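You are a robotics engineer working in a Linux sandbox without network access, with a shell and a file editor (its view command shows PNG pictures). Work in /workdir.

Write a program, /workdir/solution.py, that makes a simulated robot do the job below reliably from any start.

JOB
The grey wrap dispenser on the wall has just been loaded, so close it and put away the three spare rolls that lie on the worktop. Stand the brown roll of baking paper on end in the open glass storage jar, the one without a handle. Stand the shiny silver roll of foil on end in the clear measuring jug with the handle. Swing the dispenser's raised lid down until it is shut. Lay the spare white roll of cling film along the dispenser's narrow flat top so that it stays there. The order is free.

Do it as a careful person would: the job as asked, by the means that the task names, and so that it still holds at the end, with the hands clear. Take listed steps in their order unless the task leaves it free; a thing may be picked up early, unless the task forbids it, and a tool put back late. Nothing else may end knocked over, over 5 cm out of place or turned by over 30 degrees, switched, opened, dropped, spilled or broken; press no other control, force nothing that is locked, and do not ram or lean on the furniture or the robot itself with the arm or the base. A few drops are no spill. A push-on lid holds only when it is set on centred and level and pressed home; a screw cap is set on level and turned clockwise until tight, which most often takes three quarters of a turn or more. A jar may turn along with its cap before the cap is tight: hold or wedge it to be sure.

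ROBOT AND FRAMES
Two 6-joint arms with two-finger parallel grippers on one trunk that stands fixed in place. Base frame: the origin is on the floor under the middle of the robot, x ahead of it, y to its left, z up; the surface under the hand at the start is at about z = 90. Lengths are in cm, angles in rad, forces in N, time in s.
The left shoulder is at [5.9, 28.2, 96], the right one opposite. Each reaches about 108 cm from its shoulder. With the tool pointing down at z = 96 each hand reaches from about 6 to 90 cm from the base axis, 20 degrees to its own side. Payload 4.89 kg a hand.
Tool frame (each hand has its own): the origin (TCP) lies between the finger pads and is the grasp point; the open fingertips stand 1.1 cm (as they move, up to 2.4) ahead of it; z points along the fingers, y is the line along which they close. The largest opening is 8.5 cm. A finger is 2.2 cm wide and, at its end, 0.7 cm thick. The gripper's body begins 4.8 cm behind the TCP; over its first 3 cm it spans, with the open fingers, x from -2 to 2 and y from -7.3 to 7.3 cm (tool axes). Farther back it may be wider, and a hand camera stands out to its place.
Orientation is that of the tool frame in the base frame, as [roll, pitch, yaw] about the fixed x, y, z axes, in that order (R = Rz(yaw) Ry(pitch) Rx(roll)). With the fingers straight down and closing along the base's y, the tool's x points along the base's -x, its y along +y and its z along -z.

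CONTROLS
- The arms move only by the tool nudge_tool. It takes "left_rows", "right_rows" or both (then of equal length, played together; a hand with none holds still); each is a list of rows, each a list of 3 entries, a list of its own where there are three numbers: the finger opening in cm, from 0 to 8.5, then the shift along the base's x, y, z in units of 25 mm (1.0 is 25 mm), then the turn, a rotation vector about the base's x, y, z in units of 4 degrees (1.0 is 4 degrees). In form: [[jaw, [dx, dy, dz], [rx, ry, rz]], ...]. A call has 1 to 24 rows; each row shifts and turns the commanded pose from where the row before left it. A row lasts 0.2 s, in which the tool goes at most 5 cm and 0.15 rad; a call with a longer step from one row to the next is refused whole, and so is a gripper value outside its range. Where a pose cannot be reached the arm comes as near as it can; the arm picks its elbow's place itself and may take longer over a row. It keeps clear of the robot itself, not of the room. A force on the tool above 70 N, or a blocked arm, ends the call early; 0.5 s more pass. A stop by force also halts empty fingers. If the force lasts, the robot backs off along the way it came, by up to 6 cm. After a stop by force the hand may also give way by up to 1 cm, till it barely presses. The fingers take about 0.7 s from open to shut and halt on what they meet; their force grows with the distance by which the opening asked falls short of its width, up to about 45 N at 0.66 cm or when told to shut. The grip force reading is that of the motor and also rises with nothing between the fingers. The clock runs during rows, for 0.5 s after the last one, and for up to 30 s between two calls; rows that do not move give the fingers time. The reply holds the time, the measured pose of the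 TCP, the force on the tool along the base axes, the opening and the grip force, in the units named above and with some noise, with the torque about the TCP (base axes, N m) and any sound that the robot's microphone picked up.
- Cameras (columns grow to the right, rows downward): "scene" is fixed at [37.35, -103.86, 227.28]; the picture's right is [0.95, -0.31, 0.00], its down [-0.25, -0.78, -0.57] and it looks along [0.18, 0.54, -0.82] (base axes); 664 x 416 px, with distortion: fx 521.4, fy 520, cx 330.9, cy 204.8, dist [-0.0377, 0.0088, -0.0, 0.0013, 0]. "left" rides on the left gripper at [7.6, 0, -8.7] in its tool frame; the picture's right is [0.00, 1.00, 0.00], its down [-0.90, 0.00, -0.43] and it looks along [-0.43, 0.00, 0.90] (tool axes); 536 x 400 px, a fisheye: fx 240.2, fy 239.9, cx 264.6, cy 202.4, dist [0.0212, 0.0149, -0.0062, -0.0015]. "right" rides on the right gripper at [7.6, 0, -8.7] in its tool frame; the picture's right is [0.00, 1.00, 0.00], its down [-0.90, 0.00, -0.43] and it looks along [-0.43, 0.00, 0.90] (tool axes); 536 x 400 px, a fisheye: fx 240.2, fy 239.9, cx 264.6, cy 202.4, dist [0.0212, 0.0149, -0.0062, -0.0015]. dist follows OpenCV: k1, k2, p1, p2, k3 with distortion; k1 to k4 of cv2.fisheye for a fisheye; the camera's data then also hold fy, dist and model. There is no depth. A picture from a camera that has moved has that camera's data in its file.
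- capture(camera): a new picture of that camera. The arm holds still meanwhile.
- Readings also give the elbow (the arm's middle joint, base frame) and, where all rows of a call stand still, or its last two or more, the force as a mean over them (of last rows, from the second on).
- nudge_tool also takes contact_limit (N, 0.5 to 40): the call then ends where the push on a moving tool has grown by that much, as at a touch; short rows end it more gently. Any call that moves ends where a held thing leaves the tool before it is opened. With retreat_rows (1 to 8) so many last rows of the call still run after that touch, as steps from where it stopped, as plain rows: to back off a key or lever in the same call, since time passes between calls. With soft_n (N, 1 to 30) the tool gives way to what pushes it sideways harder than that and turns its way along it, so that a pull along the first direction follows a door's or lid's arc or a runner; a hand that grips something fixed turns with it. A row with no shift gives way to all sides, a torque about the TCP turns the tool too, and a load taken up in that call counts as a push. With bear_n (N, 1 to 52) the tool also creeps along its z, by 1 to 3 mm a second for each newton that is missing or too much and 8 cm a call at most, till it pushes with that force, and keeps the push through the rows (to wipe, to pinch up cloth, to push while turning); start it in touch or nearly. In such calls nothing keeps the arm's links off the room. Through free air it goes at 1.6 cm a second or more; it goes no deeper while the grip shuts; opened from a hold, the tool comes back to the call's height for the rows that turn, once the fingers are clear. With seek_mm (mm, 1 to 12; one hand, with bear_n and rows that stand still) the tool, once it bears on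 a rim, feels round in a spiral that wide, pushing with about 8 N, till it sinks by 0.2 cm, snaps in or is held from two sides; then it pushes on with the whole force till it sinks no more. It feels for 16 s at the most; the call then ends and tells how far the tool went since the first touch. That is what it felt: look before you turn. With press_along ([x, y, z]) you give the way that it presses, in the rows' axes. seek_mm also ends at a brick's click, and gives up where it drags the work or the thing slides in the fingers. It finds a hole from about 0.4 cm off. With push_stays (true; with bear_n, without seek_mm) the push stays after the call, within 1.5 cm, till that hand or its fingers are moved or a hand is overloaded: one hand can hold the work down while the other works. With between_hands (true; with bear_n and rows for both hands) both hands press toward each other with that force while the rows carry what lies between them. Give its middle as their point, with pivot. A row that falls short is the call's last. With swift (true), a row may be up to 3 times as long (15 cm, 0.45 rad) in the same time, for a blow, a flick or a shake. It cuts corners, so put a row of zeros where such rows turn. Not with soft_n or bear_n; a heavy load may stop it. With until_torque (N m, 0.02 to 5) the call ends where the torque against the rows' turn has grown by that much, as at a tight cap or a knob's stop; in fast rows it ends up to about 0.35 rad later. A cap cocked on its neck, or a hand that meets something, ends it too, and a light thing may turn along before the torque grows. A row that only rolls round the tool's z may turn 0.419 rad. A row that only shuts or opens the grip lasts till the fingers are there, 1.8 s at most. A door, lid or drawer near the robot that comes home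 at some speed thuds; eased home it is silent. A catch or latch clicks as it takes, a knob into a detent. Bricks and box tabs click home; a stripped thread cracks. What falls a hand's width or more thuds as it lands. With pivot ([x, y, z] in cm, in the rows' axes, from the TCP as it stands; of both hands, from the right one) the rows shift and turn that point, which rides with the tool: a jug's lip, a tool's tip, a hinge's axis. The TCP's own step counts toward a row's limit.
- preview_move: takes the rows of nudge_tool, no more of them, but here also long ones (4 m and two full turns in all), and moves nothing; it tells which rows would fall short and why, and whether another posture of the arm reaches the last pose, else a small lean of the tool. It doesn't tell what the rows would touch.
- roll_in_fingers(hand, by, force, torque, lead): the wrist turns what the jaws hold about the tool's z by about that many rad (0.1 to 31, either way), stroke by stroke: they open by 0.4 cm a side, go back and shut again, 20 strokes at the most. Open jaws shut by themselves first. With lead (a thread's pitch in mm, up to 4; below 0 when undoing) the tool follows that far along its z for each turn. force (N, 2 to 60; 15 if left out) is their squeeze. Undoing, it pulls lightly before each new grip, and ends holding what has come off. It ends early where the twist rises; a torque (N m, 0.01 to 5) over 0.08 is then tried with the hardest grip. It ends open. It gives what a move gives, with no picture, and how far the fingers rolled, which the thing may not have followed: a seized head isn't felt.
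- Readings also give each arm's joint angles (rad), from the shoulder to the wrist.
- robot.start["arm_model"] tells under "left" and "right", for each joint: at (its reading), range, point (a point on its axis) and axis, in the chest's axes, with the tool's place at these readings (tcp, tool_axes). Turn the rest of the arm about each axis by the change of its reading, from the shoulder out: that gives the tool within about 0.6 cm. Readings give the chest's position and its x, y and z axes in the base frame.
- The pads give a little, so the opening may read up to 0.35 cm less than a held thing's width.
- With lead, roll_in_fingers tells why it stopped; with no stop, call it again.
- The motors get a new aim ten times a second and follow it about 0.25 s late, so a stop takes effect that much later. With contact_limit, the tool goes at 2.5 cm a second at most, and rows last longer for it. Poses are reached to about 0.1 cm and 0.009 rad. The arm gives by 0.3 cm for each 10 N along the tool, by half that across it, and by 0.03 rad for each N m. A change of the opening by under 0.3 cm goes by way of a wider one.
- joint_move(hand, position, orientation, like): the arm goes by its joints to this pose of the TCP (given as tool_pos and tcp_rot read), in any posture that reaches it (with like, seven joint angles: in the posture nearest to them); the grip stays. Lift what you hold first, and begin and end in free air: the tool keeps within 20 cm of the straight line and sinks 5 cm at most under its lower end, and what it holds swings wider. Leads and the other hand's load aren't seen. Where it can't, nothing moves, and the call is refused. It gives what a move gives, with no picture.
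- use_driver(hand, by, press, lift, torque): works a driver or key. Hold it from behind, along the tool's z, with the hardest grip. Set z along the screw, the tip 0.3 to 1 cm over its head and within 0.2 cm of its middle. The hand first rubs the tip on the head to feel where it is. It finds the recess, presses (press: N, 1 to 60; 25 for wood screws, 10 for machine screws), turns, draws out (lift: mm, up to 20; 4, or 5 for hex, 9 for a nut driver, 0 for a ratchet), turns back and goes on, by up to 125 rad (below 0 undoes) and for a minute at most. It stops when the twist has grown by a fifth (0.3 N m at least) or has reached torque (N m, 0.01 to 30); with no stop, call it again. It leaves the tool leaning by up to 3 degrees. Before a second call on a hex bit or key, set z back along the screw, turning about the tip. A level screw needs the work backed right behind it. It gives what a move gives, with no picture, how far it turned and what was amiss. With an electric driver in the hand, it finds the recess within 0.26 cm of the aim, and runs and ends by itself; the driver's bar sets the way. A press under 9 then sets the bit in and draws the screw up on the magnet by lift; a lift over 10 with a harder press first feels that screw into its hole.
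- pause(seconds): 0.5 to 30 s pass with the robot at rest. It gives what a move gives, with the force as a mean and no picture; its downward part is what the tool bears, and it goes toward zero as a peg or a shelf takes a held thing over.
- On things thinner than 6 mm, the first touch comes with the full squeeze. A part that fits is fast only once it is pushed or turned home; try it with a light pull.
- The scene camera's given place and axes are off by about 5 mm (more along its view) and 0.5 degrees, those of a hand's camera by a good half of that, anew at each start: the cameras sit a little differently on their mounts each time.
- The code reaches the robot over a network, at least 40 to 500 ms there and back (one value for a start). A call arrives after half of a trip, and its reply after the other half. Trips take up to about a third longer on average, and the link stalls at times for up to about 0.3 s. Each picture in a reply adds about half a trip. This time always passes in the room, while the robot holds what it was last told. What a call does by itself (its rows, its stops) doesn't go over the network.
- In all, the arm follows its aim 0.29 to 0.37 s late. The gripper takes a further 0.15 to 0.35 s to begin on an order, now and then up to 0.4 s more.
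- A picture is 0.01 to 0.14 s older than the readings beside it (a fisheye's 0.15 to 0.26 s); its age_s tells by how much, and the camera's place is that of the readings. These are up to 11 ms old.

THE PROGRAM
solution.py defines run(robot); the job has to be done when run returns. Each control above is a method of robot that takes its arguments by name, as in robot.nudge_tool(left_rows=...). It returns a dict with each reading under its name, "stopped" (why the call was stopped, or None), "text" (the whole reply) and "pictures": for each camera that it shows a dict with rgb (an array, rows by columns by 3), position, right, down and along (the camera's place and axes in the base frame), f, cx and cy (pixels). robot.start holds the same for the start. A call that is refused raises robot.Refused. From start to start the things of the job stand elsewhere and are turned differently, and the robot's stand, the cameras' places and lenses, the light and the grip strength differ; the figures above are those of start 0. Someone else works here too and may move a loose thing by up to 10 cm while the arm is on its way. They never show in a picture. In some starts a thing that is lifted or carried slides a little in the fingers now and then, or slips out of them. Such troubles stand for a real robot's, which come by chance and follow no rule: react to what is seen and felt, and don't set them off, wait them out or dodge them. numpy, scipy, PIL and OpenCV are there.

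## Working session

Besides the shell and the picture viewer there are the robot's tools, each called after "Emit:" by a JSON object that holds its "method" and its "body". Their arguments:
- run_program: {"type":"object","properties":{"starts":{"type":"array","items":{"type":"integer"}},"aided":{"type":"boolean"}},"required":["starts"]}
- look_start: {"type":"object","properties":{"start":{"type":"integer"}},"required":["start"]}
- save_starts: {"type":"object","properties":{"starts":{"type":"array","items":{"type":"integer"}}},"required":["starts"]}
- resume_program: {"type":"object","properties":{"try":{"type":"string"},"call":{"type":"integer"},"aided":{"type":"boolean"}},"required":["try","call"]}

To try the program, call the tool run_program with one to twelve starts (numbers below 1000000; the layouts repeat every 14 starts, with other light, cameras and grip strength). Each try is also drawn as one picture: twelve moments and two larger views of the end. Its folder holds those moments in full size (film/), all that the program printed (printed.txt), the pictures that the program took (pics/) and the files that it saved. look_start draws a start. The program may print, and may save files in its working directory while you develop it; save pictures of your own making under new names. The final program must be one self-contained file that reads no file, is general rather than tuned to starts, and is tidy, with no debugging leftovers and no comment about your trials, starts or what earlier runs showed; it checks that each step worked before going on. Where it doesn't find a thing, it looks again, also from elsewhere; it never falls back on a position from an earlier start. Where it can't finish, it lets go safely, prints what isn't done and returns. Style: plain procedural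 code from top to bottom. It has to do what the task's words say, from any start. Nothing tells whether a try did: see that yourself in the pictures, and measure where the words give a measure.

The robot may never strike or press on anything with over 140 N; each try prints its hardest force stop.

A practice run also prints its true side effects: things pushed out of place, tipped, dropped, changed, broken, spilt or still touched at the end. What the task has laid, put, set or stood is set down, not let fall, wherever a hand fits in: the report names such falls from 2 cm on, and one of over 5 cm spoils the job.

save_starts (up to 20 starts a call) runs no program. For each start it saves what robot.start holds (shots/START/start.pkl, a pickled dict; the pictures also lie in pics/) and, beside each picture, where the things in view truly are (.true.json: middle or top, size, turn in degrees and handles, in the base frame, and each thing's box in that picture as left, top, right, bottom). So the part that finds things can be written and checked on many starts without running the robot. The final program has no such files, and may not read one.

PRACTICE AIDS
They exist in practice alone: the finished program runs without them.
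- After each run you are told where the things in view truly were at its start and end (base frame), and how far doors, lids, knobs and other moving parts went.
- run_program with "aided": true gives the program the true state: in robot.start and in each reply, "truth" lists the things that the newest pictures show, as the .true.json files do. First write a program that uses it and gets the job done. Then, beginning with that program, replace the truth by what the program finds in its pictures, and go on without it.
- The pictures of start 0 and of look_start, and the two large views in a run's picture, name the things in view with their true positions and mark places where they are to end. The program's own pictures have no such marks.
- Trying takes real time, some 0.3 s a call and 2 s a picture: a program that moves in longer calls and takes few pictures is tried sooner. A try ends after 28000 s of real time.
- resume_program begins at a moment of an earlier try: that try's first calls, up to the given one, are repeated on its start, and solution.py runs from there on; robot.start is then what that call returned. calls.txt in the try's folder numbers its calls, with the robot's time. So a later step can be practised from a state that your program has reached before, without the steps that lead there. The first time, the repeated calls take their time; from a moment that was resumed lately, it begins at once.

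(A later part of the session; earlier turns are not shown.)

View /workdir/runs/041_start305/film.png

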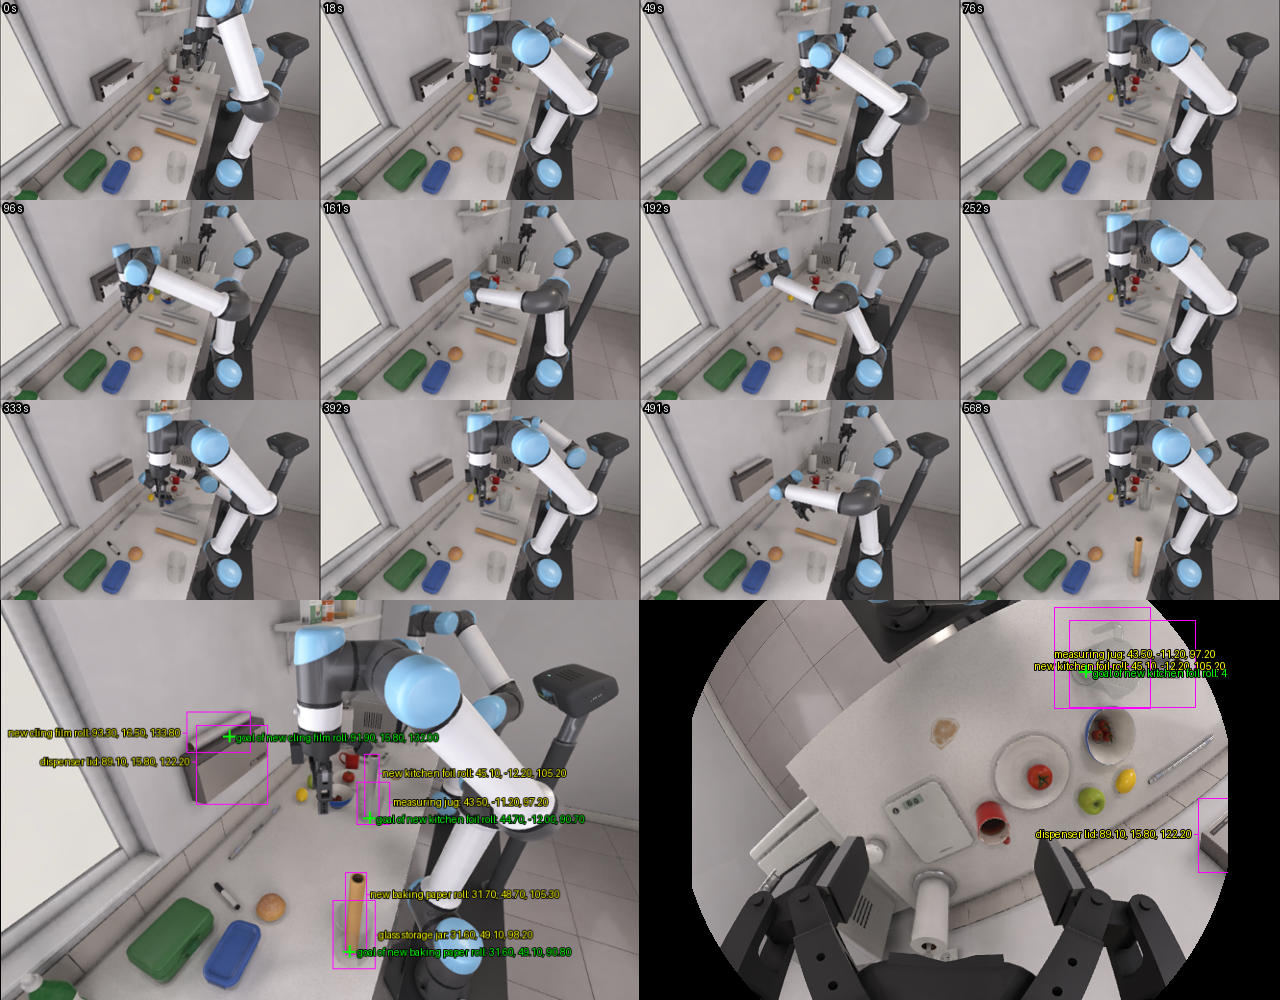

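View /workdir/runs/041_start306/film.png

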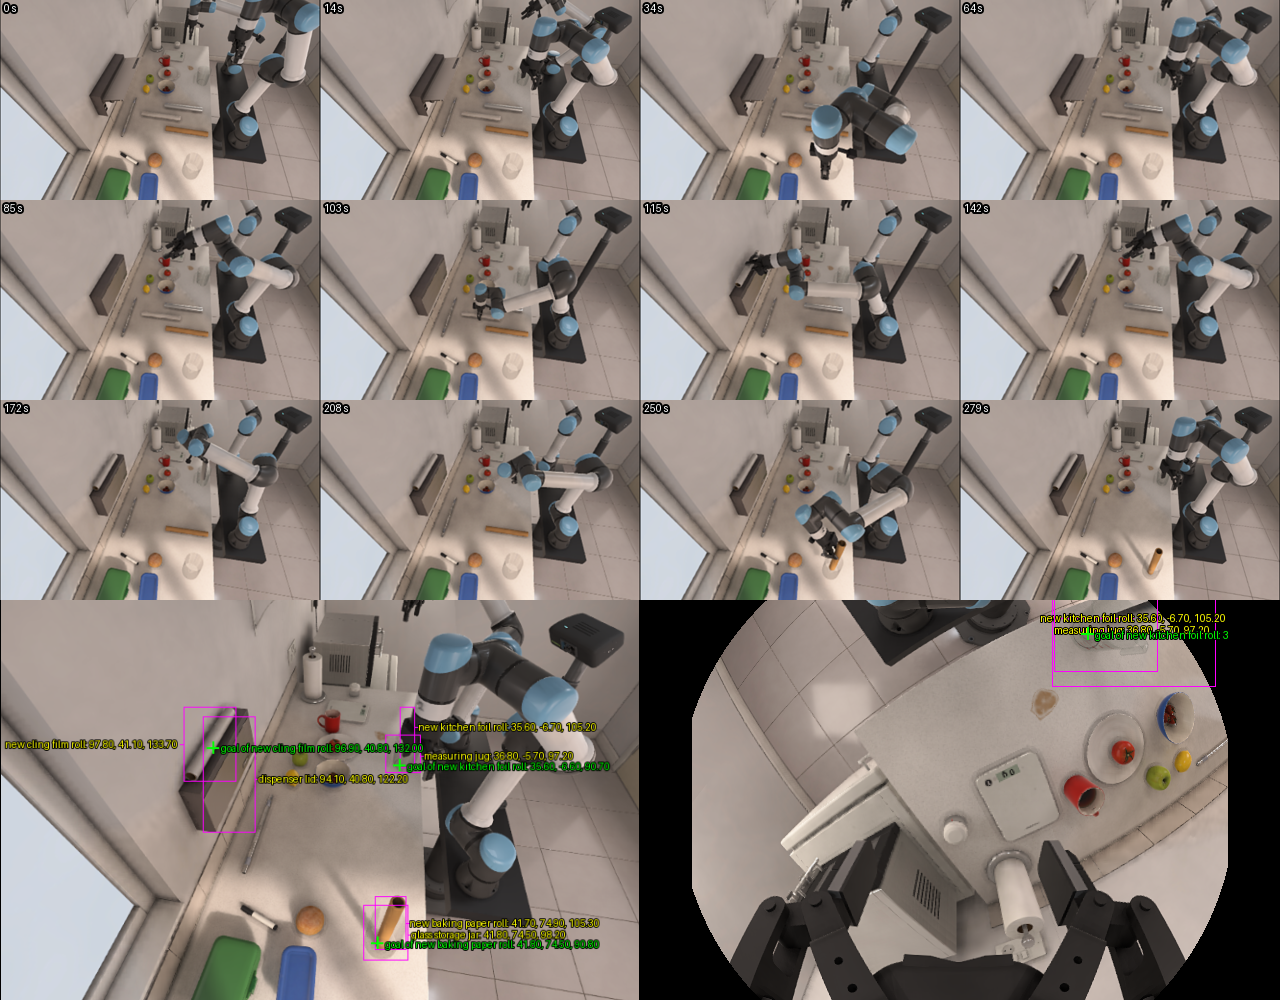

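```bash
cd /workdir; ls runs/041_start305; for s in 300 301 302 303 304 305 306 307 308 309 310 311; do echo "== $s"; cat runs/041_start$s/printed.txt | tail -5; done; grep -n "#" solution.py | head -80
```

```text
calls.txt
film
film.png
pics
printed.txt
solution.py
== 300
== 301
== 302
== 303
== 304
== 305
== 306
== 307
== 308
== 309
== 310
== 311
17:# The robot: left arm (the right one is its mirror image), gripper and mast.
24:HAND_BALLS = np.array([  # x, y, z in the tool frame, radius; the first two are the fingertips
30:# The job and its things.
35:GRIP_OPENING = {"paper": 3.15, "foil": 3.28, "film": 2.75}  # the foil roll dents easily
46:# Tones, in which edges are looked for: a mix of the log colour channels and the slope that counts as faint.
77:# ---------------------------------------------------------------- kinematics and clearance
235:# ---------------------------------------------------------------- moving
383:# ---------------------------------------------------------------- pictures
563:# ---------------------------------------------------------------- finding the dispenser
638:# ---------------------------------------------------------------- finding the vessels
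741:# ---------------------------------------------------------------- finding the rolls
850:# ---------------------------------------------------------------- looking
1104:# ---------------------------------------------------------------- the lid
1153:# ---------------------------------------------------------------- taking a roll
1267:# ---------------------------------------------------------------- standing a roll in a vessel
1354:# ---------------------------------------------------------------- laying the film roll on the dispenser
1400:# ---------------------------------------------------------------- holding the jug by its rim
1518:# ---------------------------------------------------------------- the job
```

Emit:
{"method": "run_program", "body": {"starts": [313]}}

```text
start 313: the simulator could not run this start; take another
```

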